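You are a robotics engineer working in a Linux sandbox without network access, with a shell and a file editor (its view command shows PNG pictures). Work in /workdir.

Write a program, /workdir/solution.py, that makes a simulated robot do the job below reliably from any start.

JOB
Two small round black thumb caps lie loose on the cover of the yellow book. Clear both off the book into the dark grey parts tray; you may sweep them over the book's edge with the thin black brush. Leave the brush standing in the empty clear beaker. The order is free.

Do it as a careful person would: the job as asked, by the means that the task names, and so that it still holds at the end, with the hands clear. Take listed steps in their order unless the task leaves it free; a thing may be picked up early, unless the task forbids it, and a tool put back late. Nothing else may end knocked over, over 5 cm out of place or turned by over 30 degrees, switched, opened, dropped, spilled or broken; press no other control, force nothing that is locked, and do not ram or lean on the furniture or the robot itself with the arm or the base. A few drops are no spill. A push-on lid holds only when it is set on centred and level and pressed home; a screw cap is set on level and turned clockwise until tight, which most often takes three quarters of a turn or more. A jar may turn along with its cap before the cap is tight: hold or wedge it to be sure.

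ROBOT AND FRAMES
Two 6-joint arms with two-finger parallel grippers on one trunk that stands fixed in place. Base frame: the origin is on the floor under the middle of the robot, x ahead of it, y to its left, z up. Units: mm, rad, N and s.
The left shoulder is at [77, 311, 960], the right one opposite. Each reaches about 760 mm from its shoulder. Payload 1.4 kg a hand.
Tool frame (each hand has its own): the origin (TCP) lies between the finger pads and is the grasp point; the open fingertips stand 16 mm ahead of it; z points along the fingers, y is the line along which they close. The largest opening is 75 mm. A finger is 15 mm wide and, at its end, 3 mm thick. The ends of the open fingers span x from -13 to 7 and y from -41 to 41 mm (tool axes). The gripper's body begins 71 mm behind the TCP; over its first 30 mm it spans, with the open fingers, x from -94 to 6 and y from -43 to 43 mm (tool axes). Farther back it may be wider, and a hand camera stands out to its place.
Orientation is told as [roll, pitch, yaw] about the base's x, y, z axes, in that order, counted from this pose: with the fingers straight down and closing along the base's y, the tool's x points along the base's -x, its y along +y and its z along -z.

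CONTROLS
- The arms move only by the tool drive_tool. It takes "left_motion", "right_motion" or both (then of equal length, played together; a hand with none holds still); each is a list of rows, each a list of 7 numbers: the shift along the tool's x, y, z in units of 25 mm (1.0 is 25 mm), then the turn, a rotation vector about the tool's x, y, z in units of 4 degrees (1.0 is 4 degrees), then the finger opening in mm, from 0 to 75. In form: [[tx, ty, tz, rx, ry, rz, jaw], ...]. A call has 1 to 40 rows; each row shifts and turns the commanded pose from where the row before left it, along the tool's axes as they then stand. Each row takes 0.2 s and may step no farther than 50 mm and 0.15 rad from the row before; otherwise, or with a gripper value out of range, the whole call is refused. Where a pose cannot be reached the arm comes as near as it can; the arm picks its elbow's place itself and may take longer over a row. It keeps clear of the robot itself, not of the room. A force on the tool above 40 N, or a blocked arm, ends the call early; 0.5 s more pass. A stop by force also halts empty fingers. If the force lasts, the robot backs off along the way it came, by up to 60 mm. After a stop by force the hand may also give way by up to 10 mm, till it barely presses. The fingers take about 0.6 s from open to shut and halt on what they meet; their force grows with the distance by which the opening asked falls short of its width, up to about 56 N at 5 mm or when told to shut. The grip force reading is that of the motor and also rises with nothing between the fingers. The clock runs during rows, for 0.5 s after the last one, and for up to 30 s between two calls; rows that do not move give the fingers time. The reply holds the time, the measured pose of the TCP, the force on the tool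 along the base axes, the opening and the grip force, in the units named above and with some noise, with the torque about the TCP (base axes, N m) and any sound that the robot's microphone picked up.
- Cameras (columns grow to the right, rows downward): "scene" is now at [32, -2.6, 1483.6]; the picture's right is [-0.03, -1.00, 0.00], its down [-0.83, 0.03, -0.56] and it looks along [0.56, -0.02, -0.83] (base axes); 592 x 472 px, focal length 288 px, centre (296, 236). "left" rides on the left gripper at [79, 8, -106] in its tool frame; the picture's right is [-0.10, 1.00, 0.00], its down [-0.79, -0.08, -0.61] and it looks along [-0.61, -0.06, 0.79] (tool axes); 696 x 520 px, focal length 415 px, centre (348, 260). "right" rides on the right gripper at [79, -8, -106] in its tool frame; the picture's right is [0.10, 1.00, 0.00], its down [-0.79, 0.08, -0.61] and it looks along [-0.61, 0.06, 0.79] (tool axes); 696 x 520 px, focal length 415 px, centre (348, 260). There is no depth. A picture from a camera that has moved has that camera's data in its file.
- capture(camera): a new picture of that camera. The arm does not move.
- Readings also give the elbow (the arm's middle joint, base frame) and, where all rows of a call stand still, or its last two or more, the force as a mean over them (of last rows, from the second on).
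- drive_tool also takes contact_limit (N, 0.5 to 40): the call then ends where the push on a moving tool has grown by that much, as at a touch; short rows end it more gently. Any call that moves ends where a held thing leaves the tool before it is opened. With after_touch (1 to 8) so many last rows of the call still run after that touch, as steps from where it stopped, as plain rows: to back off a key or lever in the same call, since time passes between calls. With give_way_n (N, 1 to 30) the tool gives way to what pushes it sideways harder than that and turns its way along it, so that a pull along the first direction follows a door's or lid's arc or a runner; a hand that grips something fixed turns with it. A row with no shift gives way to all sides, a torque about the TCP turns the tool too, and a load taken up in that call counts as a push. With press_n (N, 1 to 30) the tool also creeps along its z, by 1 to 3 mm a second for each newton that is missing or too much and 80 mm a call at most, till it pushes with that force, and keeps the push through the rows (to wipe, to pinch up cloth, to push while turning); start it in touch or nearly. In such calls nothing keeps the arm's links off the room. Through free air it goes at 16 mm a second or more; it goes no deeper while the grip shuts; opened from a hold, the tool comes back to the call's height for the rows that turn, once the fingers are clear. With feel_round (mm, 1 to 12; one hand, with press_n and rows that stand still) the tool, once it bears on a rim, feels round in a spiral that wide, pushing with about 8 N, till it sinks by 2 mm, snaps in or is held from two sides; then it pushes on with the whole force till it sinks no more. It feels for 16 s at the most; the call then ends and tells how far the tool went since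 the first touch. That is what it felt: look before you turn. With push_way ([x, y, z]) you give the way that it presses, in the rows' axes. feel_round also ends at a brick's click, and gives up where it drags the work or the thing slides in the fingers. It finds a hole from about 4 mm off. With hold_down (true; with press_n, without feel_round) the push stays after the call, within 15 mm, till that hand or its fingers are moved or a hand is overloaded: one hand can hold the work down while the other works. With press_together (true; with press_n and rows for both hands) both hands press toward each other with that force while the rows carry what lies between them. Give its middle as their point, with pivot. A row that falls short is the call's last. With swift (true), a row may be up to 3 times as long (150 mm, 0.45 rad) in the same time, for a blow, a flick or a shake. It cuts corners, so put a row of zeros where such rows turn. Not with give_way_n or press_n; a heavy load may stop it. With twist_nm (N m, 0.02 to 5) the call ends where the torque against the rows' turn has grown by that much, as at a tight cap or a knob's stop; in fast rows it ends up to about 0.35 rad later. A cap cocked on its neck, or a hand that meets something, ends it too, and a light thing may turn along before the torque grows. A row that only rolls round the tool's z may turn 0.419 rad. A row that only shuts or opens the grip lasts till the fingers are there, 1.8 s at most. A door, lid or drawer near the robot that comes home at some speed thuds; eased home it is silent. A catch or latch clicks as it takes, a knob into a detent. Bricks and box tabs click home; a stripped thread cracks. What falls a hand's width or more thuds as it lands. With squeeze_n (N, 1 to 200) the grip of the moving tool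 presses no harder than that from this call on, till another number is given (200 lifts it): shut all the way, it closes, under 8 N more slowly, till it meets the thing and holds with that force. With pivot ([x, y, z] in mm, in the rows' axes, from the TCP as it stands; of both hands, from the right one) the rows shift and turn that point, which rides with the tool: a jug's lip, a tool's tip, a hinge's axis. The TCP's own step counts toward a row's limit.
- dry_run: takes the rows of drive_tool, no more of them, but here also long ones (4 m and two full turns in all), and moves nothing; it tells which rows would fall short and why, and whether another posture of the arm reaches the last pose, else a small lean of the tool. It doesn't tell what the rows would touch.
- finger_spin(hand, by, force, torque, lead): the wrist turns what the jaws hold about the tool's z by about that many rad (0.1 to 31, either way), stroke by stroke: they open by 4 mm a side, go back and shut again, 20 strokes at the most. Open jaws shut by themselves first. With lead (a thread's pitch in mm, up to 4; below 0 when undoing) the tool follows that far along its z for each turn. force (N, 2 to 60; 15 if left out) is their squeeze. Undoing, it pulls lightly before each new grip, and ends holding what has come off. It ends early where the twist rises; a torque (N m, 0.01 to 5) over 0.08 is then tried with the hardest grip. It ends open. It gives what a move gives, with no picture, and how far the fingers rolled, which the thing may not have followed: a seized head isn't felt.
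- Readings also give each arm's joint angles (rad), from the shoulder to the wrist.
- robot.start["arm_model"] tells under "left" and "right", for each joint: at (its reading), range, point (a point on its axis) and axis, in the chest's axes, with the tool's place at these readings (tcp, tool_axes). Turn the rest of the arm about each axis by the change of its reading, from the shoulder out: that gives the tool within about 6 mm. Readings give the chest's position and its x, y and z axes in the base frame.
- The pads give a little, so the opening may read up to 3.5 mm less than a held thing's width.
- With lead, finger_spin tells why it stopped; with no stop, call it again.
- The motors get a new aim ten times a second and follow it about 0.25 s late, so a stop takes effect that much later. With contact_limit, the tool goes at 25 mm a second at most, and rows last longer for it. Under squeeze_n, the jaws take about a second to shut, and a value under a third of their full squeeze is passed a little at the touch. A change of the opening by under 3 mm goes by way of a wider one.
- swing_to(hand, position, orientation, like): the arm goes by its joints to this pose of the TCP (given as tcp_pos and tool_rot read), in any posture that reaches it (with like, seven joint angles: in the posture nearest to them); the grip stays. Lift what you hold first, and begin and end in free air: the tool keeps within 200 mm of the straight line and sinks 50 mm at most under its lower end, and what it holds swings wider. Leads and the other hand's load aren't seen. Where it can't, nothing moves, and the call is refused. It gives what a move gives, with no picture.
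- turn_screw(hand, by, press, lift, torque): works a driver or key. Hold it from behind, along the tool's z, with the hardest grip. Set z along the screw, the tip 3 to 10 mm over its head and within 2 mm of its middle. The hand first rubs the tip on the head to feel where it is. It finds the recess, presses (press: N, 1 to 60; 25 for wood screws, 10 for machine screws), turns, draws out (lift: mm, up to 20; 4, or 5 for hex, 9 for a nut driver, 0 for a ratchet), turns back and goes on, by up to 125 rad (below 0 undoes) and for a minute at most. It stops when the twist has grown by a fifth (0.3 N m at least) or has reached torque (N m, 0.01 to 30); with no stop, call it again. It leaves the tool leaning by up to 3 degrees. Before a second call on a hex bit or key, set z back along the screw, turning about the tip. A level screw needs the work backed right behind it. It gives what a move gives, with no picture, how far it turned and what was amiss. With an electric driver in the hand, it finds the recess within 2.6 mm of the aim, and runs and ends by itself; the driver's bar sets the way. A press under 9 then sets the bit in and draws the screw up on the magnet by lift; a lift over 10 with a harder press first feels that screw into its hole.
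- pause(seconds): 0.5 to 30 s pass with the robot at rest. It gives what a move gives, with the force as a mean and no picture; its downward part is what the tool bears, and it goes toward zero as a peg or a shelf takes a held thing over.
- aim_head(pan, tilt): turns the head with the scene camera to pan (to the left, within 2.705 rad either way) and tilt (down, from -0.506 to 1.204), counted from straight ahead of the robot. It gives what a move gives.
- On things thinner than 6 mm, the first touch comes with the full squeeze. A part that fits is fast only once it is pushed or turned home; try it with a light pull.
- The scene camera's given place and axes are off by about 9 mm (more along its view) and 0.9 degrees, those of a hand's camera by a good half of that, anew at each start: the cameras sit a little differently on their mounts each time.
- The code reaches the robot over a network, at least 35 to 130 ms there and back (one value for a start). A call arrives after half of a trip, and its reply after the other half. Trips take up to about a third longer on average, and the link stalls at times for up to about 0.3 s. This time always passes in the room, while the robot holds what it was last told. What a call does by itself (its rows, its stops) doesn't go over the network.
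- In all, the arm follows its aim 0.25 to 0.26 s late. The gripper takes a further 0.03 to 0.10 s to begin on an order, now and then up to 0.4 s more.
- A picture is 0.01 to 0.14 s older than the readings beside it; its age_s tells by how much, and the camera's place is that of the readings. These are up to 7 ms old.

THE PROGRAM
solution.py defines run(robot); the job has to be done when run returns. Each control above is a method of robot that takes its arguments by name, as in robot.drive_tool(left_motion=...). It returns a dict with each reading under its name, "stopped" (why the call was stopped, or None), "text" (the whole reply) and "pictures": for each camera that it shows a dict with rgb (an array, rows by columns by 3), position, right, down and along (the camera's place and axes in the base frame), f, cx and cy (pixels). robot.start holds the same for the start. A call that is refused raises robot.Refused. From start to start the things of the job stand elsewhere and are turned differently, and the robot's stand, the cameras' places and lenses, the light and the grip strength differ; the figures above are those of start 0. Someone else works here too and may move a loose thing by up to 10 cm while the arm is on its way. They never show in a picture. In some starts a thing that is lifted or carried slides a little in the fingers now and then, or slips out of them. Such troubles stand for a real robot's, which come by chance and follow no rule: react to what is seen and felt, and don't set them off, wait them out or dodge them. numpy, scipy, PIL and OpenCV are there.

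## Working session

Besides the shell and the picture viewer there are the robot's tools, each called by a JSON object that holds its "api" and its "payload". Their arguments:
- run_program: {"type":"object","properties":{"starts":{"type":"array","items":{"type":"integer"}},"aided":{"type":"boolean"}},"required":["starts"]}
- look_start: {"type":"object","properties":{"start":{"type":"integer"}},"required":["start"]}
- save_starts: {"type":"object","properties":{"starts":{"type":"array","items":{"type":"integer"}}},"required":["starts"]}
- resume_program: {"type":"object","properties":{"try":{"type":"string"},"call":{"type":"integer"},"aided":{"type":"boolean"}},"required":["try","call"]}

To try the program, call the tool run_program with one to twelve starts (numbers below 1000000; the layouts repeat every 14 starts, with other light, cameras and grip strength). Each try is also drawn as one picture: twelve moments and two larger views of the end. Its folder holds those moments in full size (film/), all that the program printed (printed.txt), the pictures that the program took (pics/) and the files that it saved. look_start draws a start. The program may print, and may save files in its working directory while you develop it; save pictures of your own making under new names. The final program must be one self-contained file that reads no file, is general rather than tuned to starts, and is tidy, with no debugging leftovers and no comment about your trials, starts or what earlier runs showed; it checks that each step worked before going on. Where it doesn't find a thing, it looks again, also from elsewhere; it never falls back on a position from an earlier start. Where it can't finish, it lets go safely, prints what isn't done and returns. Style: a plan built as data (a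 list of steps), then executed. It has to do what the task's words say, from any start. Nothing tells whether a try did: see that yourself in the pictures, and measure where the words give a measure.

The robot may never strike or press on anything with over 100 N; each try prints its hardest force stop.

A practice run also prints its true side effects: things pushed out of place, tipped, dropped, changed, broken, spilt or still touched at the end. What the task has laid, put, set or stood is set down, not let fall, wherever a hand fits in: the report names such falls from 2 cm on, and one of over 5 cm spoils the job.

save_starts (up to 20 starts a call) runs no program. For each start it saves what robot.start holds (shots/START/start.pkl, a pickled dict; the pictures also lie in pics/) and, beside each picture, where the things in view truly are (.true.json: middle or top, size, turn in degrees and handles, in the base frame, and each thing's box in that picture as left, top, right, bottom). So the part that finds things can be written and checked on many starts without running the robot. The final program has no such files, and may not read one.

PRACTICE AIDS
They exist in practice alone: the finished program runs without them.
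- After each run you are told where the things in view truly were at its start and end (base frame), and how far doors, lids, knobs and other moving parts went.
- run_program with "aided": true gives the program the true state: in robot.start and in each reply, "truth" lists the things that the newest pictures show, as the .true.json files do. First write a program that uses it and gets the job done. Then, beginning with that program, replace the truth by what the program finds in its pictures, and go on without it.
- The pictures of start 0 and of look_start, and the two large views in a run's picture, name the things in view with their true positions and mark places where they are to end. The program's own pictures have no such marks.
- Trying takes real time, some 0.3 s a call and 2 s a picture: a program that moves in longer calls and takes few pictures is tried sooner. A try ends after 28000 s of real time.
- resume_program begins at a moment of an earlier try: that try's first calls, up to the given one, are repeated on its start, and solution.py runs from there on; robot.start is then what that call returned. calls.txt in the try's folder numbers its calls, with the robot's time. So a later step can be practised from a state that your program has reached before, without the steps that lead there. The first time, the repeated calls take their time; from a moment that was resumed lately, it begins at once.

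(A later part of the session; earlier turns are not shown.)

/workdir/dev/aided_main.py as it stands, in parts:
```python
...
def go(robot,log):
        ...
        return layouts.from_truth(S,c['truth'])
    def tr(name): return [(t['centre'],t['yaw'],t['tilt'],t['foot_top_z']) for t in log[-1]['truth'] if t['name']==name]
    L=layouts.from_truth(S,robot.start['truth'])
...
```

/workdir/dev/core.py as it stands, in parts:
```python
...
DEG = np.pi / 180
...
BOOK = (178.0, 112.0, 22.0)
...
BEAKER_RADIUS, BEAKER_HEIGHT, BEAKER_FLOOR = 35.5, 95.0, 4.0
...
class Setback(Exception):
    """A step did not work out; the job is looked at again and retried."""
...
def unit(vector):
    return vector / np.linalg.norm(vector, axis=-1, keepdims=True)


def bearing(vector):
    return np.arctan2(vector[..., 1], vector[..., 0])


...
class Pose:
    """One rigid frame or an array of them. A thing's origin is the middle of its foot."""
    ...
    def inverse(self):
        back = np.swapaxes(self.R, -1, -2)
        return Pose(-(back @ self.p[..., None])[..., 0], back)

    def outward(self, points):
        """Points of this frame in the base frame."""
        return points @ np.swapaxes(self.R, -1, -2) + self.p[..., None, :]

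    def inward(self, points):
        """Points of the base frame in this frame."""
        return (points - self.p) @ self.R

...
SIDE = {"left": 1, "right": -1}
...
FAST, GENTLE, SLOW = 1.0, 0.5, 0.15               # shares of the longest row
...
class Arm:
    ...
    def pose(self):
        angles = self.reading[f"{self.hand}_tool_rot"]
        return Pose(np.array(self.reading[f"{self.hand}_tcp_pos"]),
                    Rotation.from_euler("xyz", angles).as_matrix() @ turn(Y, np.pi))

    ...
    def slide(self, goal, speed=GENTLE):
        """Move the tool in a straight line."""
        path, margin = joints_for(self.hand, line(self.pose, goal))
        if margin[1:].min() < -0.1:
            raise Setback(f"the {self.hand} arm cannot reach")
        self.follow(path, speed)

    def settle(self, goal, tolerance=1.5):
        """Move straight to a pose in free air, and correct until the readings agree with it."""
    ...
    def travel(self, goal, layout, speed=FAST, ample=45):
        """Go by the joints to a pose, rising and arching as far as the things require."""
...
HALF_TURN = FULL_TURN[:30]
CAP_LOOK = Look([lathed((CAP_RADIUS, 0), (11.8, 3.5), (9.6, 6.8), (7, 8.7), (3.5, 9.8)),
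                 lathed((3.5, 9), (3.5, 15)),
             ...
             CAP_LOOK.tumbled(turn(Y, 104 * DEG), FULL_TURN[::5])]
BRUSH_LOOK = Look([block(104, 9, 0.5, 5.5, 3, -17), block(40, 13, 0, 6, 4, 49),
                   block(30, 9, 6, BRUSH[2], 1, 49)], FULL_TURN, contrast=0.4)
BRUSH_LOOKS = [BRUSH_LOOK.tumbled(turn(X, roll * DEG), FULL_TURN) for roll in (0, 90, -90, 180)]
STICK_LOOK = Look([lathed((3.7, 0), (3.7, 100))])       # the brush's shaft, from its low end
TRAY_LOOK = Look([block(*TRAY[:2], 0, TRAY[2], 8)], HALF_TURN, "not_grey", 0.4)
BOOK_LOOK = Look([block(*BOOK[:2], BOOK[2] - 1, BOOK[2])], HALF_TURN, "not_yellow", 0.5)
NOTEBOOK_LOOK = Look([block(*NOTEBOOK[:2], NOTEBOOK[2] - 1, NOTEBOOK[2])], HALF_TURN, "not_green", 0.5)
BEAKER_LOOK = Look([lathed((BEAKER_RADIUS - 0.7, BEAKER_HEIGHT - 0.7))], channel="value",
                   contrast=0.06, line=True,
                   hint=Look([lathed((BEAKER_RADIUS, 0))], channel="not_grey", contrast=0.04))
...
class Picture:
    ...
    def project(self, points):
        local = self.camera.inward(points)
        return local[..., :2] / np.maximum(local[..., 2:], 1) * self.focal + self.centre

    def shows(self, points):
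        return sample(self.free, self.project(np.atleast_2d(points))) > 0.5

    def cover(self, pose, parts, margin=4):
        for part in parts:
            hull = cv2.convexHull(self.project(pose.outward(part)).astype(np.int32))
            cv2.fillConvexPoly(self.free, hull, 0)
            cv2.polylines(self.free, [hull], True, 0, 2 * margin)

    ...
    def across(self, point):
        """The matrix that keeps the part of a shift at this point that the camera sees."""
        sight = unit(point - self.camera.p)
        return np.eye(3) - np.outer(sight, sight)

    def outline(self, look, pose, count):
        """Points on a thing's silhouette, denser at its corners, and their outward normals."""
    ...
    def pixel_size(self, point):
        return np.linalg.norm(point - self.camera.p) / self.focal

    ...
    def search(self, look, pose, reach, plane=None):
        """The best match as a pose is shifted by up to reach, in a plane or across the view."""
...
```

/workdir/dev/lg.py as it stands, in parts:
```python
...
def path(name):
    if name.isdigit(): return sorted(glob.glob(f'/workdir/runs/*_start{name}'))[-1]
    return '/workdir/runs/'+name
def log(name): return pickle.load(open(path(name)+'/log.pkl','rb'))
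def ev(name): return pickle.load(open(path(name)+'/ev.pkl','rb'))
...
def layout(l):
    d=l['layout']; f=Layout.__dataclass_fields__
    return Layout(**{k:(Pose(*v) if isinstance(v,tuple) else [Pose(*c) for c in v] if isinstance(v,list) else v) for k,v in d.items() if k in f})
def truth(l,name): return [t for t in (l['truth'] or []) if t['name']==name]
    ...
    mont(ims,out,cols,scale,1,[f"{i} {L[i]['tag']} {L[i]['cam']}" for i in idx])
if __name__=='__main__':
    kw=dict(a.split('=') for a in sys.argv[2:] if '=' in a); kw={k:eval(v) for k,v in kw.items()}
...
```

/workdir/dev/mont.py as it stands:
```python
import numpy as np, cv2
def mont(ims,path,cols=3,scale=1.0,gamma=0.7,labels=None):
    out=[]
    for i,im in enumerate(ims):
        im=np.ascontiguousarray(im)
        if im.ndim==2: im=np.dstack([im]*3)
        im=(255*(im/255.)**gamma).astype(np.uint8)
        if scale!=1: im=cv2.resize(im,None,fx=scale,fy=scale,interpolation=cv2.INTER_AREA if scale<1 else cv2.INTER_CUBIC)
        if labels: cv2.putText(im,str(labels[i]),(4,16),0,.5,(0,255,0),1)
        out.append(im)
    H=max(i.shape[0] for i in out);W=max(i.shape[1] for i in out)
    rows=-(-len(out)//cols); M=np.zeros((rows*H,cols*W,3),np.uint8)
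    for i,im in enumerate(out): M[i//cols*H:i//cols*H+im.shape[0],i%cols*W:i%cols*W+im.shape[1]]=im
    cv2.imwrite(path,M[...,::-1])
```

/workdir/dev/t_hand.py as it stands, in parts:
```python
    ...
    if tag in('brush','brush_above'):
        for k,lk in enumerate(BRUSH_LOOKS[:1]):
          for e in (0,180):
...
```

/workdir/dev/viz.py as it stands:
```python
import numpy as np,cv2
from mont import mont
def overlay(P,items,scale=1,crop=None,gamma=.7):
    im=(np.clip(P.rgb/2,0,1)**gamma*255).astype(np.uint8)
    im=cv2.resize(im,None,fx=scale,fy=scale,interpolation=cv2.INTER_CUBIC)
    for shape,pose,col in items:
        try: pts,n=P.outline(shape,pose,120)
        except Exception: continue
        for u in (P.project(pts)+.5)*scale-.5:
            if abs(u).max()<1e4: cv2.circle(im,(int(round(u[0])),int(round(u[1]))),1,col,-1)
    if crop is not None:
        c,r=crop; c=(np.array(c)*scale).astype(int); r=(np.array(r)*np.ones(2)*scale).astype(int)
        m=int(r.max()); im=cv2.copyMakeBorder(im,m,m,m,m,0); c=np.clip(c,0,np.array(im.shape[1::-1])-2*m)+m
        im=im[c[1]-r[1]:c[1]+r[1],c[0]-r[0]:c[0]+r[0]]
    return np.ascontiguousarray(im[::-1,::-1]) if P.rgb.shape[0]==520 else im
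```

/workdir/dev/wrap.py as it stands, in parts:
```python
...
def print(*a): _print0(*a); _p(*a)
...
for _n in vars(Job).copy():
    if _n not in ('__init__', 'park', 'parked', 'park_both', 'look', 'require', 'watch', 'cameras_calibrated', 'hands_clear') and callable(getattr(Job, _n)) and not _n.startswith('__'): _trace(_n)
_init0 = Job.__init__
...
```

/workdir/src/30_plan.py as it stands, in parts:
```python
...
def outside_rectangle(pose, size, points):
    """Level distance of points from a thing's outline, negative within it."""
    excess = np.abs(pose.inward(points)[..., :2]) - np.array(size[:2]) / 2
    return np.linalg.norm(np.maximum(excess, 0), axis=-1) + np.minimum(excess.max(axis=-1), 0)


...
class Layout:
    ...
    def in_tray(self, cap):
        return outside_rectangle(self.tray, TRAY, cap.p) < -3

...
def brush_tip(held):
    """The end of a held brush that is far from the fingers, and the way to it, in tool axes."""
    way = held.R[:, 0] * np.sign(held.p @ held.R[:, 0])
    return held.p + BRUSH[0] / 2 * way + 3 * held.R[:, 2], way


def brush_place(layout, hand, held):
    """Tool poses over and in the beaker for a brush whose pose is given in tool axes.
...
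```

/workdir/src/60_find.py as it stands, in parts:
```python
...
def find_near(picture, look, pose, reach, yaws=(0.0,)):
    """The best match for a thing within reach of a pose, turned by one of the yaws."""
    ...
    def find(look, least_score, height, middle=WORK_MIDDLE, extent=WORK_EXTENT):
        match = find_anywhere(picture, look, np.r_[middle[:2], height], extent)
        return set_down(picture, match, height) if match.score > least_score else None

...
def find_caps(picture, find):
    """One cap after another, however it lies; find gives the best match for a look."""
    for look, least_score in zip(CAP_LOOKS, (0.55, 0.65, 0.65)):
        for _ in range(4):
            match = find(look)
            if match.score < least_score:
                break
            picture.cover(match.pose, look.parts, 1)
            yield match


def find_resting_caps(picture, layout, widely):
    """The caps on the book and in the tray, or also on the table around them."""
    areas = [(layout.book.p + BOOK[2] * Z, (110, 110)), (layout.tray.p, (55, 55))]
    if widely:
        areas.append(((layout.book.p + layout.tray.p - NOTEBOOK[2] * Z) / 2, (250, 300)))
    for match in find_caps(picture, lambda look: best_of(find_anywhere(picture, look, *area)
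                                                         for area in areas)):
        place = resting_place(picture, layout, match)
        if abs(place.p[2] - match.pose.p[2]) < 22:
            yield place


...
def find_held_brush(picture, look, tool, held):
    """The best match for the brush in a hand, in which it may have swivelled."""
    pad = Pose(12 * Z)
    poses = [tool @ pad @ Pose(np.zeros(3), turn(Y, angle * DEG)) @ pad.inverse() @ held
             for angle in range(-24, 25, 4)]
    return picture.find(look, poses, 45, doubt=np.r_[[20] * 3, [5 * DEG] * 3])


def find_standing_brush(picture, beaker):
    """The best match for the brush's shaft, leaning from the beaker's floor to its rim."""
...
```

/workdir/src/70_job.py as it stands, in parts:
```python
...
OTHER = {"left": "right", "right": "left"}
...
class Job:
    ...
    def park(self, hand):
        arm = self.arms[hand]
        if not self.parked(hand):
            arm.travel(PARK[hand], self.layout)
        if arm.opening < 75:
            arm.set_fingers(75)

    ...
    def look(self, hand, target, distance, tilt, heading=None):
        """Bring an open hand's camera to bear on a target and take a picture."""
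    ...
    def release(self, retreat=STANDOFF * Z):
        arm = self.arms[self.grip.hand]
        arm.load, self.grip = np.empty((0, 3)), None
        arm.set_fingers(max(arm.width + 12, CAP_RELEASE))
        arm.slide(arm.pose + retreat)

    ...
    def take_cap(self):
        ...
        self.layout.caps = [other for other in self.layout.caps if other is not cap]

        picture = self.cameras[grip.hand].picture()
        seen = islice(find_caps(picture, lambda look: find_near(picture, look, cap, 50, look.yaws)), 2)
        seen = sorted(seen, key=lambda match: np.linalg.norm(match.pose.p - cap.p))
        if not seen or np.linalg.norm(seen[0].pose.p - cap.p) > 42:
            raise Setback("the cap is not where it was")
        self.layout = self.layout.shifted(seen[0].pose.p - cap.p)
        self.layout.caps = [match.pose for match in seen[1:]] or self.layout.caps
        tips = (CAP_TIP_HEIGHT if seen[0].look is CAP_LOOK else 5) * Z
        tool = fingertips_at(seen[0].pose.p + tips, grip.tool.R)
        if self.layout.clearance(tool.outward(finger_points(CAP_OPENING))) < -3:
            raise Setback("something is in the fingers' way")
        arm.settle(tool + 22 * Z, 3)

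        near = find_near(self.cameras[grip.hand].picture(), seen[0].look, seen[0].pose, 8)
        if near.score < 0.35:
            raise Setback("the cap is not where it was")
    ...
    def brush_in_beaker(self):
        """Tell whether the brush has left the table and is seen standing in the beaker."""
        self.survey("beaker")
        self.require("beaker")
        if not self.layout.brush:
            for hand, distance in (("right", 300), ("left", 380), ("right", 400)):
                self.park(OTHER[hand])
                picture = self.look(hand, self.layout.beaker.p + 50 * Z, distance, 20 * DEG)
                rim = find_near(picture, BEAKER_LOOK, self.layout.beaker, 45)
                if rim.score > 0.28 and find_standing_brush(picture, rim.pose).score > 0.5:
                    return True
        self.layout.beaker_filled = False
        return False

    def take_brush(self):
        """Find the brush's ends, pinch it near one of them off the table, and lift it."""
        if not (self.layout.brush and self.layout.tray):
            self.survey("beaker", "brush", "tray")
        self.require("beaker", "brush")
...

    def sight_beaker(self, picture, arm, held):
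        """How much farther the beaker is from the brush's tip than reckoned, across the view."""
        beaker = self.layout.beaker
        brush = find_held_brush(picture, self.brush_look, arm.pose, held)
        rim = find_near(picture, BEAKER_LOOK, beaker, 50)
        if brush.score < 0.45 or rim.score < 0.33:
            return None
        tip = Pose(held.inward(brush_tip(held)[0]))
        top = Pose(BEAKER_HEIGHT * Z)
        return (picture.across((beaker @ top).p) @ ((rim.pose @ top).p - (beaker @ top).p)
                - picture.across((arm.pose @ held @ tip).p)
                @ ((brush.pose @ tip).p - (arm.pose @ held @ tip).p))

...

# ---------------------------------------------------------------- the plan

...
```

View /workdir/v.png

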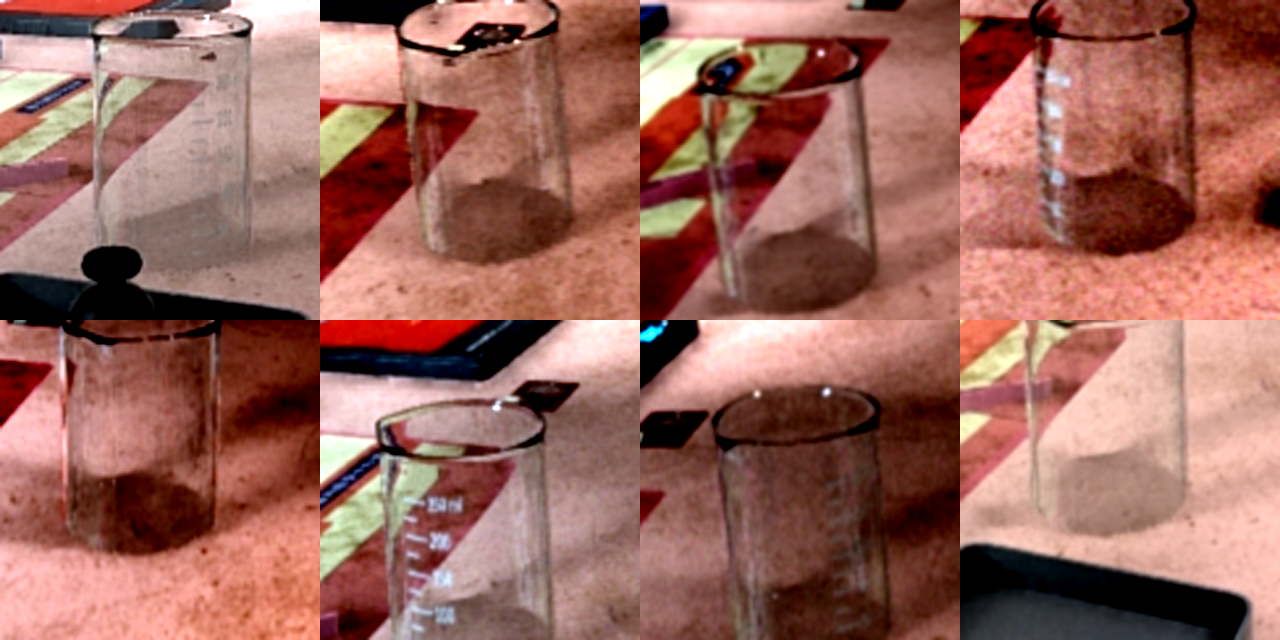

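```bash
cd /workdir && python3 - <<'E'
p='src/70_job.py'; s=open(p).read()
a=s.index('    def sight_beaker('); b=s.index('# ---------------------------------------------------------------- the plan')
s=s[:a]+'''    def sight_brush(self, camera, tool, held, marks):
        """Lines of sight to marks on the held brush, put right by where the beaker shows."""
        picture, beaker = self.cameras[camera].picture(), self.layout.beaker
        brush = find_held_brush(picture, self.brush_look, tool, held)
        drift = picture.across(brush.pose.p) @ (brush.pose.p - (tool @ held).p)
        rim = find_near(picture, BEAKER_LOOK, beaker + drift, 40)
        if brush.score < 0.5 or rim.score < 0.36:
            return []
        drift = picture.across(beaker.p + BEAKER_HEIGHT * Z) @ (
            rim.pose.p - beaker.p + BEAKER_HEIGHT * (rim.pose.R[:, 2] - Z))
        return [(picture, brush.pose.outward(held.inward(marks)) - drift)]

    def brush_misses(self, arm, held):
        """How far the brush's tip and its lower half are from where the arm's readings put them."""
        tip, way = brush_tip(held)
        marks = np.array([tip, tip - BEAKER_HEIGHT / 2 * way])
        self.robot.aim_head(pan=-0.1, tilt=0.45)
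        self.sight_brush("scene", arm.pose, held, marks)
        self.robot.aim_head(pan=bearing(self.layout.beaker.p) + 0.6, tilt=0.35)
        views = [view for camera in ("scene", OTHER[arm.hand])
                 for view in self.sight_brush(camera, arm.pose, held, marks)]
        if not views:
            return np.zeros((2, 3))
        return [triangulate([(picture, seen[i]) for picture, seen in views], mark) - mark
                for i, mark in enumerate(arm.pose.outward(marks))]

    def stand_brush_in_beaker(self):
        """Turn the brush upright, line it up with the beaker by sight, lower it and let go."""
        arm, held = self.arms[self.grip.hand], self.grip.tool.inverse() @ self.grip.thing
        over, inside, cost = brush_place(self.layout, arm.hand, held)
        if not np.isfinite(cost):
            raise Setback("the beaker cannot be reached")
        arm.travel(over, self.layout, GENTLE, ample=35)
        arm.settle(over, 3)
        self.look(OTHER[arm.hand], self.layout.beaker.p, 450, 0, SIDE[arm.hand] * 60 * DEG)
        tip_miss, middle_miss = self.brush_misses(arm, held)
        arm.settle(over + -tip_miss, 2.5)
        inside += -middle_miss
        arm.settle(inside + 12 * Z, 3)
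        self.brush_misses(arm, held)
        arm.slide(inside, SLOW)
        self.release(60 * Z - 30 * inside.R[:, 2])
        self.layout.beaker_filled = True


'''+s[b:]
s=s.replace('''        self.layout.caps = [match.pose for match in seen[1:]] or self.layout.caps
''','''        self.layout.caps += [match.pose for match in seen[1:]]
''')
old=s[s.index('        if not self.layout.brush:\n            for hand, distance'):s.index('        self.layout.beaker_filled = False')]
new='''        if not self.layout.brush:
            scores = []
            self.robot.aim_head(pan=bearing(self.layout.beaker.p) + 0.6, tilt=0.35)
            for hand, distance in (("scene", 0), ("right", 330), ("left", 380)):
                if hand == "scene":
                    picture = self.cameras[hand].picture()
                else:
                    self.park(OTHER[hand])
                    picture = self.look(hand, self.layout.beaker.p + 50 * Z, distance, 10 * DEG)
                rim = find_near(picture, BEAKER_LOOK, self.layout.beaker, 45)
                scores.append(rim.score > 0.28 and find_standing_brush(picture, rim.pose).score > 0.5)
            if sum(scores) >= 1:
                return True
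'''
s=s.replace(old,new)
open(p,'w').write(s)

p='src/60_find.py'; s=open(p).read()
s=s.replace('''            picture.cover(match.pose, look.parts, 1)
            yield match
''','''            if picture.shows(match.pose.p + look.height * Z):
                yield match
            picture.cover(match.pose, look.parts, 1)
''')
s=s.replace('''        if abs(place.p[2] - match.pose.p[2]) < 22:
            yield place
''','''        expected = layout.in_tray(place) or outside_rectangle(layout.book, BOOK, place.p) < 10
        if abs(place.p[2] - match.pose.p[2]) < 22 and (expected or match.score > 0.72):
            yield place
''')
s=s.replace("return picture.find(look, poses, 45, doubt","return picture.find(look, poses, 70, doubt")
s=s.rstrip()+'''


def triangulate(views, guess):
    """The point nearest to the lines of sight; where they leave it open, it keeps to a guess."""
    weights = [np.diag([0.05, 0.05, 0.5])] + [picture.across(point) for picture, point in views]
    points = [guess] + [point for _, point in views]
    return np.linalg.solve(sum(weights), sum(map(np.matmul, weights, points)))


'''
open(p,'w').write(s)
p='dev/wrap.py'; s=open(p).read()
s=s.replace("'require', 'watch',","'require', 'sight_brush',")
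open(p,'w').write(s)
E
./mkdev
```

```text
(no output)
```

{"api": "run_program", "payload": {"starts": [0,1,3,6], "aided": true}}

```text
start 0: the program ran to its end; ended at 323 s after 122 calls; force stops 0; side effects: none; picture: runs/012_start0/film.png
truly, at the start (base frame, mm): thumb cap middle [630.0, 139.0, 794.0], turned -145.0 degrees; grey parts tray top [680.0, 26.0, 764.0], turned 0.0 degrees; thumb cap middle [689.0, 104.0, 794.0], turned 140.0 degrees; antistatic brush middle [534.0, -116.0, 758.0], turned -63.0 degrees; beaker top [710.0, -121.0, 754.0], turned -128.0 degrees; lab beaker middle [711.0, -120.0, 797.0], turned -128.0 degrees
truly, at the end (base frame, mm): thumb cap middle [677.0, 15.0, 773.0], turned 36.0 degrees; grey parts tray top [680.0, 26.0, 764.0], turned 0.0 degrees; thumb cap middle [651.0, 32.0, 773.0], turned 152.0 degrees; antistatic brush middle [731.0, -111.0, 816.0], turned 60.0 degrees; beaker top [710.0, -121.0, 754.0], turned -128.0 degrees
truly, parts that move: thumb stick turns from 0 (shut) to 20 (open) degrees: -0 at the start, -0 to -0 on the way, -0 at the end; thumb stick turns from 0 (shut) to 20 (open) degrees: -0 at the start, -0 to -0 on the way, -0 at the end; tweezer leg turns from 0 (shut) to 4 (open) degrees: -0 at the start, -0 to -0 on the way, -0 at the end; ribbon cable turns from 0 (shut) to 50 (open) degrees: 0.1 at the start, 0.1 to 0.1 on the way, 0.1 at the end; ribbon loop turns from 0 (shut) to 50 (open) degrees: -0 at the start, -0 to -0 on the way, -0 at the end; flex contact pad turns from 0 (shut) to 50 (open) degrees: 1.5 at the start, 1.5 to 1.5 on the way, 1.5 at the end; flex tail turns from 0 (shut) to 50 (open) degrees: -0 at the start, -0 to -0 on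 the way, -0 at the end; flex cable turns from 0 (shut) to 50 (open) degrees: -0 at the start, -0 to -0 on the way, -0 at the end
Setback on the way to 'both thumb caps in the tray': the fingers missed
Setback on the way to 'brush standing in the beaker': the brush is not where it was
Setback on the way to 'brush standing in the beaker': the right hand finds no place to look from
Setback on the way to 'brush standing in the beaker': the right hand finds no place to look from
Setback on the way to 'brush standing in the beaker': the brush is not where it was
Setback on the way to 'brush standing in the beaker': the brush is not where it was
Done: cameras calibrated
Done: both thumb caps in the tray
NOT done: brush standing in the beaker
Done: hands clear

start 1: the program ran to its end; ended at 881 s after 257 calls; force stops 0; side effects: none; picture: runs/012_start1/film.png
truly, at the start (base frame, mm): thumb cap middle [636.0, 226.0, 794.0], turned 77.0 degrees; grey parts tray top [630.0, 77.0, 764.0], turned 0.0 degrees; thumb cap middle [585.0, 133.0, 794.0], turned 49.0 degrees; antistatic brush middle [532.0, -89.0, 758.0], turned -157.0 degrees; lab beaker middle [638.0, -256.0, 797.0], turned -98.0 degrees; parts tray middle [630.0, 77.0, 771.0], turned 0.0 degrees; paperback middle [584.0, 174.0, 774.0], turned 170.0 degrees; notebook middle [600.0, 150.0, 756.0], turned 0.0 degrees
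truly, at the end (base frame, mm): thumb cap middle [667.0, 70.0, 773.0], turned 63.0 degrees; grey parts tray top [626.0, 77.0, 764.0], turned 3.0 degrees; thumb cap middle [664.0, 74.0, 791.0], turned 47.0 degrees; antistatic brush middle [632.0, -276.0, 815.0], turned -136.0 degrees; beaker top [639.0, -257.0, 754.0], turned -98.0 degrees
truly, parts that move: thumb stick turns from 0 (shut) to 20 (open) degrees: -0 at the start, -0 to -0 on the way, -0 at the end; ribbon cable turns from 0 (shut) to 50 (open) degrees: 0.1 at the start, 0.1 to 0.1 on the way, 0.1 at the end; thumb stick turns from 0 (shut) to 20 (open) degrees: -0 at the start, -0 to -0 on the way, -0 at the end; ribbon loop turns from 0 (shut) to 50 (open) degrees: -0 at the start, -0 to -0 on the way, -0 at the end; flex tail turns from 0 (shut) to 50 (open) degrees: -0 at the start, -0 to -0 on the way, -0 at the end; flex contact pad turns from 0 (shut) to 50 (open) degrees: 1.5 at the start, 1.5 to 1.5 on the way, 1.5 at the end; thumb stick turns from 0 (shut) to 20 (open) degrees: -0 at the start, -0 to -0 on the way, -0 at the end; tweezer leg turns from 0 (shut) to 4 (open) degrees: -0 at the start, -0 to -0 on the way, -0 at the end
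Setback on the way to 'both thumb caps in the tray': a thumb cap is not in sight
Setback on the way to 'both thumb caps in the tray': a thumb cap is not in sight
Setback on the way to 'both thumb caps in the tray': a thumb cap is not in sight
Setback on the way to 'both thumb caps in the tray': a thumb cap is not in sight
Setback on the way to 'both thumb caps in the tray': a thumb cap is not in sight
Setback on the way to 'both thumb caps in the tray': a thumb cap is not in sight
Setback on the way to 'brush standing in the beaker': no beaker in sight
Setback on the way to 'brush standing in the beaker': the brush is not where it was
Setback on the way to 'both thumb caps in the tray': the tray is not where it was
Setback on the way to 'both thumb caps in the tray': the tray is not where it was
Setback on the way to 'both thumb caps in the tray': a thumb cap is not in sight
Done: cameras calibrated
NOT done: both thumb caps in the tray
Done: brush standing in the beaker
Done: hands clear

start 3: the program ran to its end; ended at 314 s after 128 calls; force stops 0; side effects: none; picture: runs/012_start3/film.png
truly, at the start (base frame, mm): thumb cap middle [601.0, 156.0, 794.0], turned 17.0 degrees; grey parts tray top [630.0, 26.0, 764.0], turned 0.0 degrees; thumb cap middle [646.0, 124.0, 794.0], turned -85.0 degrees; antistatic brush middle [517.0, -214.0, 758.0], turned 140.0 degrees; beaker top [667.0, -104.0, 754.0], turned -87.0 degrees; lab beaker middle [667.0, -102.0, 797.0], turned -87.0 degrees
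truly, at the end (base frame, mm): thumb cap middle [597.0, 31.0, 773.0], turned 21.0 degrees; grey parts tray top [630.0, 26.0, 764.0], turned 0.0 degrees; thumb cap middle [630.0, 19.0, 773.0], turned -97.0 degrees; antistatic brush middle [677.0, -96.0, 821.0], turned -149.0 degrees; beaker top [667.0, -104.0, 754.0], turned -87.0 degrees
truly, parts that move: thumb stick turns from 0 (shut) to 20 (open) degrees: -0 at the start, -0 to -0 on the way, -0 at the end; thumb stick turns from 0 (shut) to 20 (open) degrees: -0 at the start, -0 to -0 on the way, -0 at the end; swivel cap turns from 0 (shut) to 360 (open) degrees: -0 at the start, -0 to -0 on the way, -0 at the end; ribbon cable turns from 0 (shut) to 50 (open) degrees: 0.1 at the start, 0.1 to 0.1 on the way, 0.1 at the end; ribbon loop turns from 0 (shut) to 50 (open) degrees: -0 at the start, -0 to -0 on the way, -0 at the end; flex contact pad turns from 0 (shut) to 50 (open) degrees: 1.5 at the start, 1.5 to 1.5 on the way, 1.5 at the end; flex tail turns from 0 (shut) to 50 (open) degrees: -0 at the start, -0 to -0 on the way, -0 at the end; flex cable turns from 0 (shut) to 50 (open) degrees: -0 at the start, -0 to -0 on the way, -0 at the end
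Setback on the way to 'brush standing in the beaker': the fingers missed
Setback on the way to 'brush standing in the beaker': the right arm cannot reach
Setback on the way to 'brush standing in the beaker': the brush is not where it was
Setback on the way to 'brush standing in the beaker': the brush is not where it was
Setback on the way to 'brush standing in the beaker': the brush is not where it was
Done: cameras calibrated
Done: both thumb caps in the tray
NOT done: brush standing in the beaker
Done: hands clear

start 6: the program ran to its end; ended at 322 s after 126 calls; force stops 0; side effects: none; picture: runs/012_start6/film.png
truly, at the start (base frame, mm): thumb cap middle [573.0, 162.0, 794.0], turned 26.0 degrees; grey parts tray top [630.0, 76.0, 764.0], turned 0.0 degrees; thumb cap middle [610.0, 208.0, 794.0], turned 90.0 degrees; antistatic brush middle [506.0, -134.0, 758.0], turned -105.0 degrees; beaker top [674.0, -256.0, 754.0], turned -78.0 degrees; paperback middle [584.0, 174.0, 774.0], turned 170.0 degrees; notebook middle [600.0, 150.0, 756.0], turned 0.0 degrees; parts tray middle [630.0, 76.0, 771.0], turned 0.0 degrees; lab beaker middle [674.0, -254.0, 797.0], turned -78.0 degrees
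truly, at the end (base frame, mm): thumb cap middle [654.0, 59.0, 773.0], turned 19.0 degrees; grey parts tray top [631.0, 76.0, 764.0], turned 0.0 degrees; thumb cap middle [621.0, 70.0, 773.0], turned 82.0 degrees; antistatic brush middle [657.0, -265.0, 815.0], turned -158.0 degrees; beaker top [674.0, -256.0, 754.0], turned -77.0 degrees
truly, parts that move: thumb stick turns from 0 (shut) to 20 (open) degrees: -0 at the start, -0 to -0 on the way, -0 at the end; ribbon cable turns from 0 (shut) to 50 (open) degrees: 0.1 at the start, 0.1 to 0.1 on the way, 0.1 at the end; ribbon loop turns from 0 (shut) to 50 (open) degrees: -0 at the start, -0 to -0 on the way, -0 at the end; thumb stick turns from 0 (shut) to 20 (open) degrees: -0 at the start, -0 to -0 on the way, -0 at the end; flex tail turns from 0 (shut) to 50 (open) degrees: -0 at the start, -0 to -0 on the way, -0 at the end; flex contact pad turns from 0 (shut) to 50 (open) degrees: 1.5 at the start, 1.5 to 1.5 on the way, 1.5 at the end; thumb stick turns from 0 (shut) to 20 (open) degrees: -0 at the start, -0 to -0 on the way, -0 at the end; tweezer leg turns from 0 (shut) to 4 (open) degrees: -0 at the start, -0 to -0 on the way, -0 at the end
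Setback on the way to 'both thumb caps in the tray': the cap is not where it was
Done: cameras calibrated
Done: both thumb caps in the tray
Done: brush standing in the beaker
Done: hands clear
```

```bash
cd /workdir && cat > dev/tr.py <<'E'
import re,sys
from lg import *
SH={'CAP_LOOK':'c','CAP_LOOKS[1]':'c1','CAP_LOOKS[2]':'c2','TRAY_LOOK':'T','BOOK_LOOK':'Bk','NOTEBOOK_LOOK':'N','BEAKER_LOOK':'G','BRUSH_LOOK':'b','STICK_LOOK':'st','None':'f'}
def tr(name,lo=0,hi=999):
    L=log(name); out=[]; cur=-1
    for ln in open(path(name)+'/trace.txt'):
        ln=ln.rstrip()
        m=re.match(r'   pic (\d+) (\w+) (\w+) call (\d+)',ln)
        if m:
            cur=int(m[1]); l=L[cur]; tt=''
            if 'cap' in l['tag']: tt=' '.join('%d,%d,%d'%(*t['centre'][:2],t['foot_top_z'][0])+('^%d'%t['tilt'] if t['tilt']>3 else '') for t in truth(l,'thumb cap'))
            if 'brush' in l['tag']: tt=' '.join('%d,%d,%d'%tuple(t['centre'])+'^%d'%t['tilt'] for t in truth(l,'antistatic brush'))
            out.append([cur,f"{m[1]} #{m[4]} {m[2][:10]} {m[3][0]} <{tt}>"]); continue
        m=re.match(r'      (\S+) (\S+) \[(.*)\] (\S+)',ln)
        if m:
            n=SH.get(m[1],m[1].replace('BRUSH_LOOKS[','b').replace(']','')); s=float(m[2])
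            if n[0]=='c' and s<.5 and out[-1][1][-1]!='>': continue
            t=f" {n}{s:.2f}".replace('0.','.')+('(%s)'%','.join('%.0f'%float(v) for v in m[3].split()) if n not in('N','Bk','f') else '')
            if t not in out[-1][1]: out[-1][1]+=t
            continue
        if ln.startswith('[') and not re.search('recover|put_back|release',ln): continue
        if '-> False' in ln: continue
        out.append([cur,'   '+ln.strip()])
    for c,s in out:
        if lo<=c<=hi: print(s[:210])
if __name__=='__main__': tr(sys.argv[1],*map(int,sys.argv[2:]))
E
./py dev/tr.py 0 0 32; echo; ./py dev/tr.py 1 3 14
```

```text
0 #4 calibrate_ l <> f.70
1 #5 calibrate_ r <> f.72
2 #6 calibrate_ s <>
3 #8 survey s <> G.59(708,-116,751) b.87(547,-120,730) Bk.79 T.84(692,29,748) N.27
4 #10 caps_in_tr l <630,139,785 689,104,785> T.74(683,14,769) c.90(684,108,788) c.85(626,145,788)
5 #12 take_cap l <630,139,785 689,104,785> c.73(630,140,793) c.50(621,143,797)
6 #14 take_cap l <630,139,785 689,104,785> c.74(623,139,792)
   Setback on the way to 'both thumb caps in the tray': the fingers missed
   [39s #17] recover
7 #21 survey s <> G.61(692,-113,767) b.86(534,-117,750) Bk.77 T.84(693,29,746) N.27
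8 #23 caps_in_tr l <678,139,785 689,104,785> T.75(682,16,770) c.90(674,142,787) c.89(685,107,787)
9 #25 take_cap l <678,139,785 689,104,785> c.80(680,139,791) c.51(693,102,791) c2.54(680,199,842)
10 #28 take_cap l <678,139,785 689,104,785> c.59(677,140,792)
   width 16.9 left tool [669.7 145.5 814.3] tilt 52 cost 2.8
11 #33 set_cap_in l <648,25,812 689,104,785> T.71(681,20,771)
   [89s #36] release
12 #41 caps_in_tr l <677,15,764 689,104,785> T.73(685,16,769) c.91(668,15,780) c.91(670,14,778) c.89(686,100,797)
13 #43 take_cap l <677,15,764 689,104,785> c.91(691,104,792) c.62(686,105,796)
14 #45 take_cap l <677,15,764 689,104,785> c.56(694,102,791)
   width 16.6 left tool [686.9 104.6 814.6] tilt 48 cost 2.6
15 #50 set_cap_in l <677,15,764 638,42,813^4> T.67(686,17,770)
   [123s #53] release
16 #58 caps_in_tr l <677,15,764 651,32,764> T.74(686,16,770) c.62(670,14,780) c.67(675,11,777) c.55(647,30,779) c.53(652,27,775) c1.53(631,40,776) c2.56(631,41,775)
17 #61 caps_in_tr r <677,15,764 651,32,764> T.72(694,42,757) c.65(640,12,784) c.93(667,-4,782) c.64(639,12,785) c.74(659,22,770)
   -> True
18 #64 survey s <> G.62(692,-113,766) b.87(534,-117,750) Bk.83 T.84(692,29,748) N.27
19 #66 take_brush r <534,-116,758^0> b0.91(535,-113,752)
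20 #68 take_brush r <534,-116,758^0> b0.41(537,-114,762)
   width 10.1 right tool [ 557.7 -154.1  774.2] tilt 10 cost 1.2
21 #79 stand_brus l <726,-102,950^79>
22 #81 sight_brus s <726,-102,950^79> b0.51(726,-95,950) G.82(716,-125,744)
23 #83 sight_brus s <726,-102,950^79> b0.58(724,-97,957) G.82(708,-125,759)
24 #84 sight_brus l <726,-102,950^79> b0.77(725,-105,960) G.47(710,-136,760)
   -> [array([12.2, 10.8,  2.7]), array([11.7, 12.5,  2.4])]
25 #89 sight_brus s <709,-120,836^79> b0.63(723,-117,820) G.45(689,-119,766)
26 #91 sight_brus s <709,-121,836^79> b0.61(724,-122,826) G.45(686,-121,780)
27 #92 sight_brus l <709,-121,836^79> b0.70(708,-123,848) G.49(710,-135,761)
   -> [array([16.7,  8.4,  2.6]), array([15.6, 10.4,  2.6])]
   [218s #93] release
28 #100 survey s <> G.43(708,-115,751) b.78(746,-112,798) Bk.84 T.84(693,29,746) N.26
29 #102 take_brush r <731,-111,816^112> b0.43(831,-86,788) b1.29(823,-85,783) b2.38(816,-97,786) b3.30(812,-158,793)
   Setback on the way to 'brush standing in the beaker': the brush is not where it was
   [247s #102] recover
30 #105 survey s <> G.76(687,-119,771) b.78(746,-117,796) Bk.85 T.83(690,24,745) N.29
   Setback on the way to 'brush standing in the beaker': the right hand finds no place to look from
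   [256s #105] recover
31 #107 survey s <> G.71(688,-119,771) b.78(747,-117,796) Bk.86 T.83(690,23,745) N.29
   Setback on the way to 'brush standing in the beaker': the right hand finds no place to look from
   [262s #107] recover
32 #109 survey s <> G.52(713,-119,752) b.75(752,-116,802) Bk.83 T.86(696,24,747) N.26

3 #8 survey s <> G.63(633,-253,758) b.87(536,-86,730) Bk.77 T.82(634,87,747) N.25
4 #10 caps_in_tr l <636,226,785 585,133,785> T.76(631,83,751) c.90(616,238,787) c.83(574,140,785) c.80(570,141,791)
5 #12 take_cap l <636,226,785 585,133,785> c.95(636,226,779) c.56(622,230,790)
6 #15 take_cap l <636,226,785 585,133,785> c.92(636,224,781)
   width 16.6 left tool [630.6 224.6 804.7] tilt 36 cost 0.4
7 #22 set_cap_in l <600,85,812^4 585,133,785> T.47(635,71,754)
   [53s #25] release
8 #30 caps_in_tr l <660,71,764 585,133,785> T.78(633,83,752) c.79(582,128,784) c.80(586,126,778)
9 #33 caps_in_tr r <660,71,764 585,133,785> T.66(647,103,751) c.90(568,108,794)
10 #35 caps_in_tr r <660,71,764 585,133,785> T.71(645,110,745) c.93(567,108,798) c.54(670,64,751) c.91(580,121,784) c.58(677,69,744) c1.50(877,154,738) c2.65(860,151,747) c2.57(784,6,768)
11 #38 caps_in_tr l <660,71,764 585,133,785> T.74(634,83,741) c.76(587,127,777) c.76(593,126,770) c.76(590,126,773) c.54(873,56,738) c2.56(825,-86,747)
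12 #40 take_cap l <660,71,764 585,133,785> c.82(582,132,780) c.53(572,135,788) c1.51(632,85,773)
13 #42 take_cap l <660,71,764 585,133,785> c.81(585,134,780)
   width 17.0 left tool [579.3 137.3 803.6] tilt 40 cost 0.5
14 #47 set_cap_in l <660,71,764 588,104,813> T.51(632,74,754)
   [132s #54] release
```

```bash
cd /workdir && ./py dev/lg.py 0 6 14 20 16 least=0.4 cols=4 scale=0.46 && cp v.png v1.png && ./py dev/lg.py 1 7 8 9 14 least=0.45 cols=4 scale=.46 && ./py -c "
import cv2,numpy as np
cv2.imwrite('v.png',np.vstack([cv2.imread('v1.png'),cv2.imread('v.png')]))"; ./py - <<'E'
from lg import *
for e in ev('0'):
    if 11<e['n']<20 or 25<e['n']<39 or 68<e['n']<76: print(e['n'],'%.1f'%e['t'],e['hand'],e['rows'],e['pos'],e['force'],e['width'],e['where'][-4:-1])
E
```

```text
13 32.5 left 10 [620.4, 142.8, 836.8] [-0.5, -0.4, 2.7] 43.9 ['settle', 'slide', 'follow']
15 34.8 left 7 [614.5, 141.5, 814.6] [0.7, 0.8, 1.8] 43.9 ['settle', 'slide', 'follow']
16 37.6 left 2 [613.1, 141.4, 812.0] [-0.7, 0.7, 0.6] 0.0 ['take_cap', 'grasp', 'set_fingers']
17 38.8 left 2 [613.1, 141.3, 811.9] [-1.2, 0.6, 1.4] 24.8 ['take_cap', 'grasp', 'set_fingers']
18 43.4 left 20 [278.5, 449.4, 1000.8] [0.9, -0.5, 0.3] 24.8 ['park', 'travel', 'follow']
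19 44.8 left 2 [278.6, 449.4, 1001.0] [0.3, 0.7, 0.2] 74.5 ['park_both', 'park', 'set_fingers']
26 69.6 left 6 [671.1, 144.7, 832.5] [-6.9, 0.9, -0.1] 43.6 ['settle', 'slide', 'follow']
27 71.0 left 4 [674.4, 144.0, 836.2] [-9.1, 1.7, 1.3] 43.6 ['settle', 'slide', 'follow']
29 73.7 left 9 [670.5, 146.0, 815.3] [0.4, -1.2, 2.9] 43.6 ['settle', 'slide', 'follow']
30 76.5 left 2 [669.7, 145.5, 814.3] [-1.2, 0.2, 1.5] 16.9 ['take_cap', 'grasp', 'set_fingers']
31 79.3 left 11 [669.4, 144.3, 836.0] [-0.3, 0.5, -2.5] 16.9 ['grasp', 'slide', 'follow']
32 83.0 left 15 [634.9, 20.8, 842.9] [-5.4, 3.5, -0.1] 16.9 ['set_cap_in_tray', 'travel', 'follow']
34 84.9 left 4 [663.7, 12.1, 846.6] [-8.5, 5.4, 0.6] 16.9 ['set_cap_in_tray', 'slide', 'follow']
35 87.7 left 11 [662.5, 13.5, 804.3] [-4.1, 2.2, 1.6] 16.9 ['settle', 'slide', 'follow']
36 89.1 left 3 [664.6, 12.6, 798.3] [-3.4, 1.1, 1.7] 16.9 ['set_cap_in_tray', 'slide', 'follow']
37 90.3 left 2 [664.7, 12.4, 797.2] [-2.8, 1.4, 2.0] 31.0 ['set_cap_in_tray', 'release', 'set_fingers']
38 92.1 left 6 [665.2, 12.7, 846.7] [-1.5, 0.5, -2.4] 31.0 ['release', 'slide', 'follow']
69 167.6 right 2 [556.8, -155.1, 827.0] [-12.3, -4.3, -0.2] 36.0 ['take_brush', 'slide', 'follow']
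70 170.0 right 9 [555.5, -154.7, 787.6] [5.7, 2.8, -1.2] 36.0 ['settle', 'slide', 'follow']
71 171.2 right 3 [556.6, -156.1, 793.9] [-0.3, 0.3, -1.0] 36.0 ['settle', 'slide', 'follow']
72 173.6 right 9 [557.2, -154.3, 773.8] [0.8, -0.7, 0.9] 36.0 ['take_brush', 'slide', 'follow']
73 175.0 right 2 [557.7, -154.1, 774.2] [-1.5, 0.3, 1.9] 10.1 ['take_brush', 'grasp', 'set_fingers']
74 178.0 right 12 [557.8, -156.2, 804.8] [0.7, -0.2, -1.5] 10.1 ['grasp', 'slide', 'follow']
75 186.8 right 40 [709.2, -101.7, 1020.7] [-7.2, 0.4, 0.7] 10.1 ['stand_brush_in_beaker', 'travel', 'follow']
```

View /workdir/v.png

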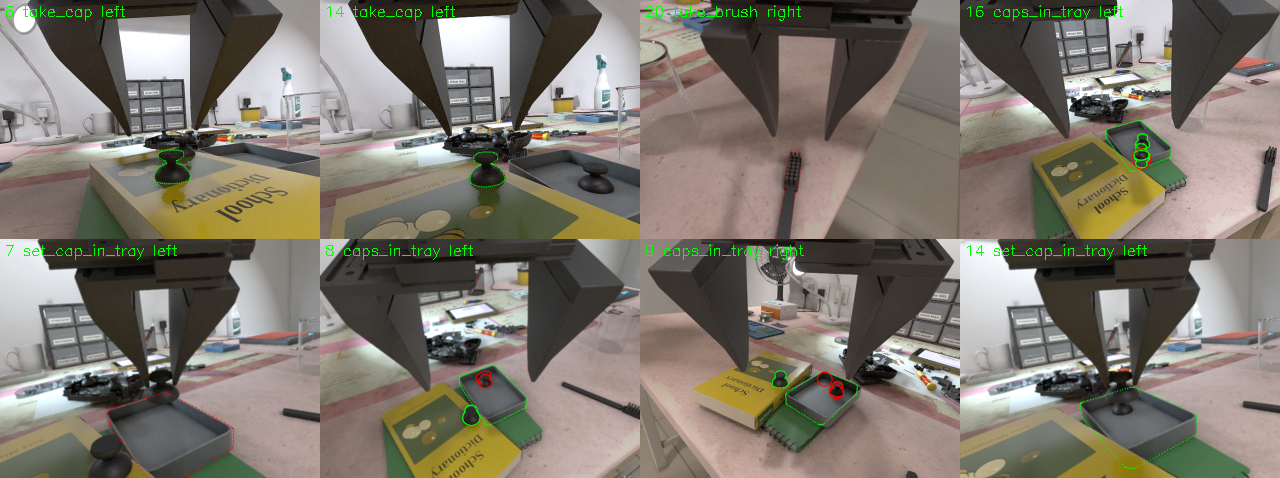

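```bash
cd /workdir && cat > dev/zoom.py <<'E'
from lg import *
def tile(P,items,centre,mm=24,size=256,stretch=True):
    c=P.project(centre[None])[0]; r=mm/P.pixel_size(centre); k=size/(2*r)
    M=np.array([[k,0,size/2-k*c[0]],[0,k,size/2-k*c[1]]])
    im=cv2.warpAffine(P.rgb,M,(size,size),flags=cv2.INTER_CUBIC)
    im=(np.clip(im/np.percentile(im,97),0,1)**.7*255).astype(np.uint8)
    for look,pose,col in items:
        for u in P.project(P.outline(look,pose,70)[0])@M[:,:2].T+M[:,2]: cv2.circle(im,(int(round(u[0])),int(round(u[1]))),1,col,-1)
    return np.ascontiguousarray(im[::-1,::-1]) if P.rgb.shape[0]==520 else im
if __name__=='__main__':
    ims=[];lab=[]
    for a in sys.argv[1:]:
        n,i,*k=a.split(':'); l=log(n)[int(i)]; P=picture(l); nm,p,R,s,cp=l['finds'][int(k[0]) if k else 0]; look=eval(nm); pose=Pose(p-cp+P.camera.p,R)
        ims.append(tile(P,[(look,pose,(0,255,0))],pose.p+look.height*Z,24 if 'CAP' in nm else 70)); lab.append(f'{a} {s:.2f}')
    mont(ims,'/workdir/v.png',5,1,1,lab)
E
./py dev/zoom.py 0:5 0:6 0:9 0:10 0:13 0:14 1:8 1:9 0:16 1:14
```

```text
(no output)
```

View /workdir/v.png

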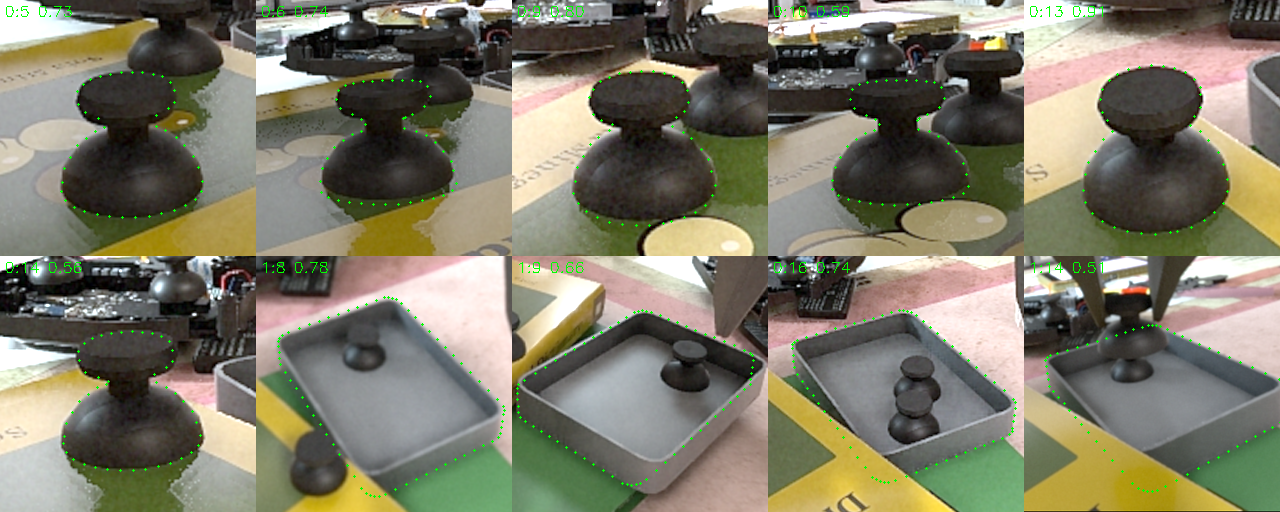

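```bash
cd /workdir && ls runs/012_start0/pics | head -5; cat dev/truepose.py | head -30; cat > dev/t_tri.py <<'E'
from lg import *
for n in sys.argv[1:]:
    L=log(n)
    for i in range(len(L)-1):
        a,b=L[i],L[i+1]
        if a['tag']==b['tag']=='take_cap':
            Pa,Pb=picture(a),picture(b)
            mb=b['finds'][0]; ma=min([f for f in a['finds'] if f[3]>.55],key=lambda f:-f[3] if np.linalg.norm(f[1]-mb[1])<20 else 9)
            pa,pb=[m[1]+9*m[2][:,2] for m in (ma,mb)]
            Wa,Wb=Pa.across(pa),Pb.across(pb); x=np.linalg.solve(Wa+Wb,Wa@pa+Wb@pb)
            tr=min([np.array(t['centre']) for t in truth(b,'thumb cap')],key=lambda t:np.linalg.norm(t-pb))
            d=unit(pb-Pb.camera.p)
            print(n,i,'%.2f %.2f'%(ma[3],mb[3]),'depth vs truth: far %.1f near %.1f tri %.1f'%((pa-tr)@unit(pa-Pa.camera.p),(pb-tr)@d,(x-tr)@d),'skew %.1f'%np.linalg.norm(Wa@(x-pa)*2),'parallax %.1f'%(np.arccos(d@unit(pa-Pa.camera.p))/DEG),'across',Wb@(pb-tr))
E
./py dev/t_tri.py 011_start0 0 1 3 6
```

```text
000_left.json
000_left.png
000_right.json
000_right.png
000_scene.json
import pickle, numpy as np
from lib0 import *
from scipy.optimize import least_squares
def circ(r,z,n=48):
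    a=np.arange(n)*2*np.pi/n; return np.c_[r*np.cos(a),r*np.sin(a),np.full(n,z)]
def box(a,b,z0,z1,r=0):
    return np.vstack([circ(r,z,16)+[sx*(a/2-r),sy*(b/2-r),0] for sx in(-1,1) for sy in(-1,1) for z in(z0,z1)])
def model(t,truth):
    n=t['name']
    if 'box' not in t or 'size' not in t: return None
    c=np.array([*t['centre'][:2],0]); z0,z1=t['foot_top_z']; yaw=t['yaw']
    if n=='thumb cap' and t['tilt']<3: P=np.vstack([circ(12.5,z0),circ(9,z1-.7)])
    elif n=='paperback': P=box(178,112,z0,z1); yaw=t['yaw']; 
    elif n=='parts tray': P=box(110,80,z0,z1,8)
    elif n=='lab beaker':
        c=c-2*np.array([np.cos(np.radians(yaw)),np.sin(np.radians(yaw)),0])*-1; P=np.vstack([circ(33,z0),circ(35.5,z1)])
    elif n=='antistatic brush' and t['tilt']<3: P=np.vstack([box(138,11,z0,z0+5,3),box(34,12,z0,z1,2)+[50,0,0]])
    else: return None
    return P@Rot.from_euler('z',yaw,degrees=True).as_matrix().T+c
def cam(pic): return np.array(pic['position']),np.array([pic['right'],pic['down'],pic['along']]).T
def proj(P,c,R,pic):
    Q=(P-c)@R; return Q[:,:2]/Q[:,2:]*pic['f']+[pic['cx'],pic['cy']]
def resid(l,c,R,names=None,verbose=False):
    pic=l['pic'];H,W=pic['rgb'].shape[:2];out=[]
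    for t in l['truth']:
        if names and t['name'] not in names: continue
        P=model(t,l['truth'])
        if P is None: continue
        u=proj(P,c,R,pic); b=np.r_[u.min(0),u.max(0)]; tb=np.array(t['box'])
        ok=(tb>1)&(tb<np.array([W,H,W,H])-2)
011_start0 5 0.77 0.71 depth vs truth: far -3.5 near -5.8 tri 10.4 skew 3.1 parallax 6.9 across [ 0.4 -3.   5.5]
011_start0 9 0.91 0.57 depth vs truth: far -2.0 near -1.3 tri 5.9 skew 0.3 parallax 11.0 across [ 2.  -0.6  6.3]
0 5 0.73 0.74 depth vs truth: far -3.1 near -7.5 tri 14.2 skew 3.9 parallax 6.7 across [ 0.2 -3.3  5.2]
0 9 0.80 0.59 depth vs truth: far -1.3 near -2.2 tri -2.2 skew 1.6 parallax 7.6 across [ 1.1 -1.   6. ]
0 13 0.91 0.56 depth vs truth: far -1.8 near 2.8 tri 3.4 skew 0.1 parallax 10.4 across [ 2.2 -0.5  6.7]
1 5 0.95 0.92 depth vs truth: far 3.0 near 2.7 tri -6.3 skew 2.5 parallax 6.0 across [-1.9 -0.9 -2.8]
1 12 0.82 0.81 depth vs truth: far 0.7 near 2.2 tri 3.0 skew 3.2 parallax 8.0 across [-1.6  2.6 -4.5]
3 5 0.89 0.94 depth vs truth: far -2.6 near -1.6 tri 36.7 skew 0.9 parallax 4.5 across [ 3.3 -5.9 10.6]
3 9 0.90 0.88 depth vs truth: far -3.4 near -2.1 tri 15.3 skew 1.4 parallax 5.9 across [ 4.5 -3.   9.2]
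6 5 0.92 0.93 depth vs truth: far -2.2 near -0.9 tri 2.8 skew 0.1 parallax 4.6 across [1.1 0.6 1.3]
6 16 0.88 0.90 depth vs truth: far -3.2 near -3.2 tri 20.5 skew 3.1 parallax 3.1 across [0.9 0.3 1. ]
```

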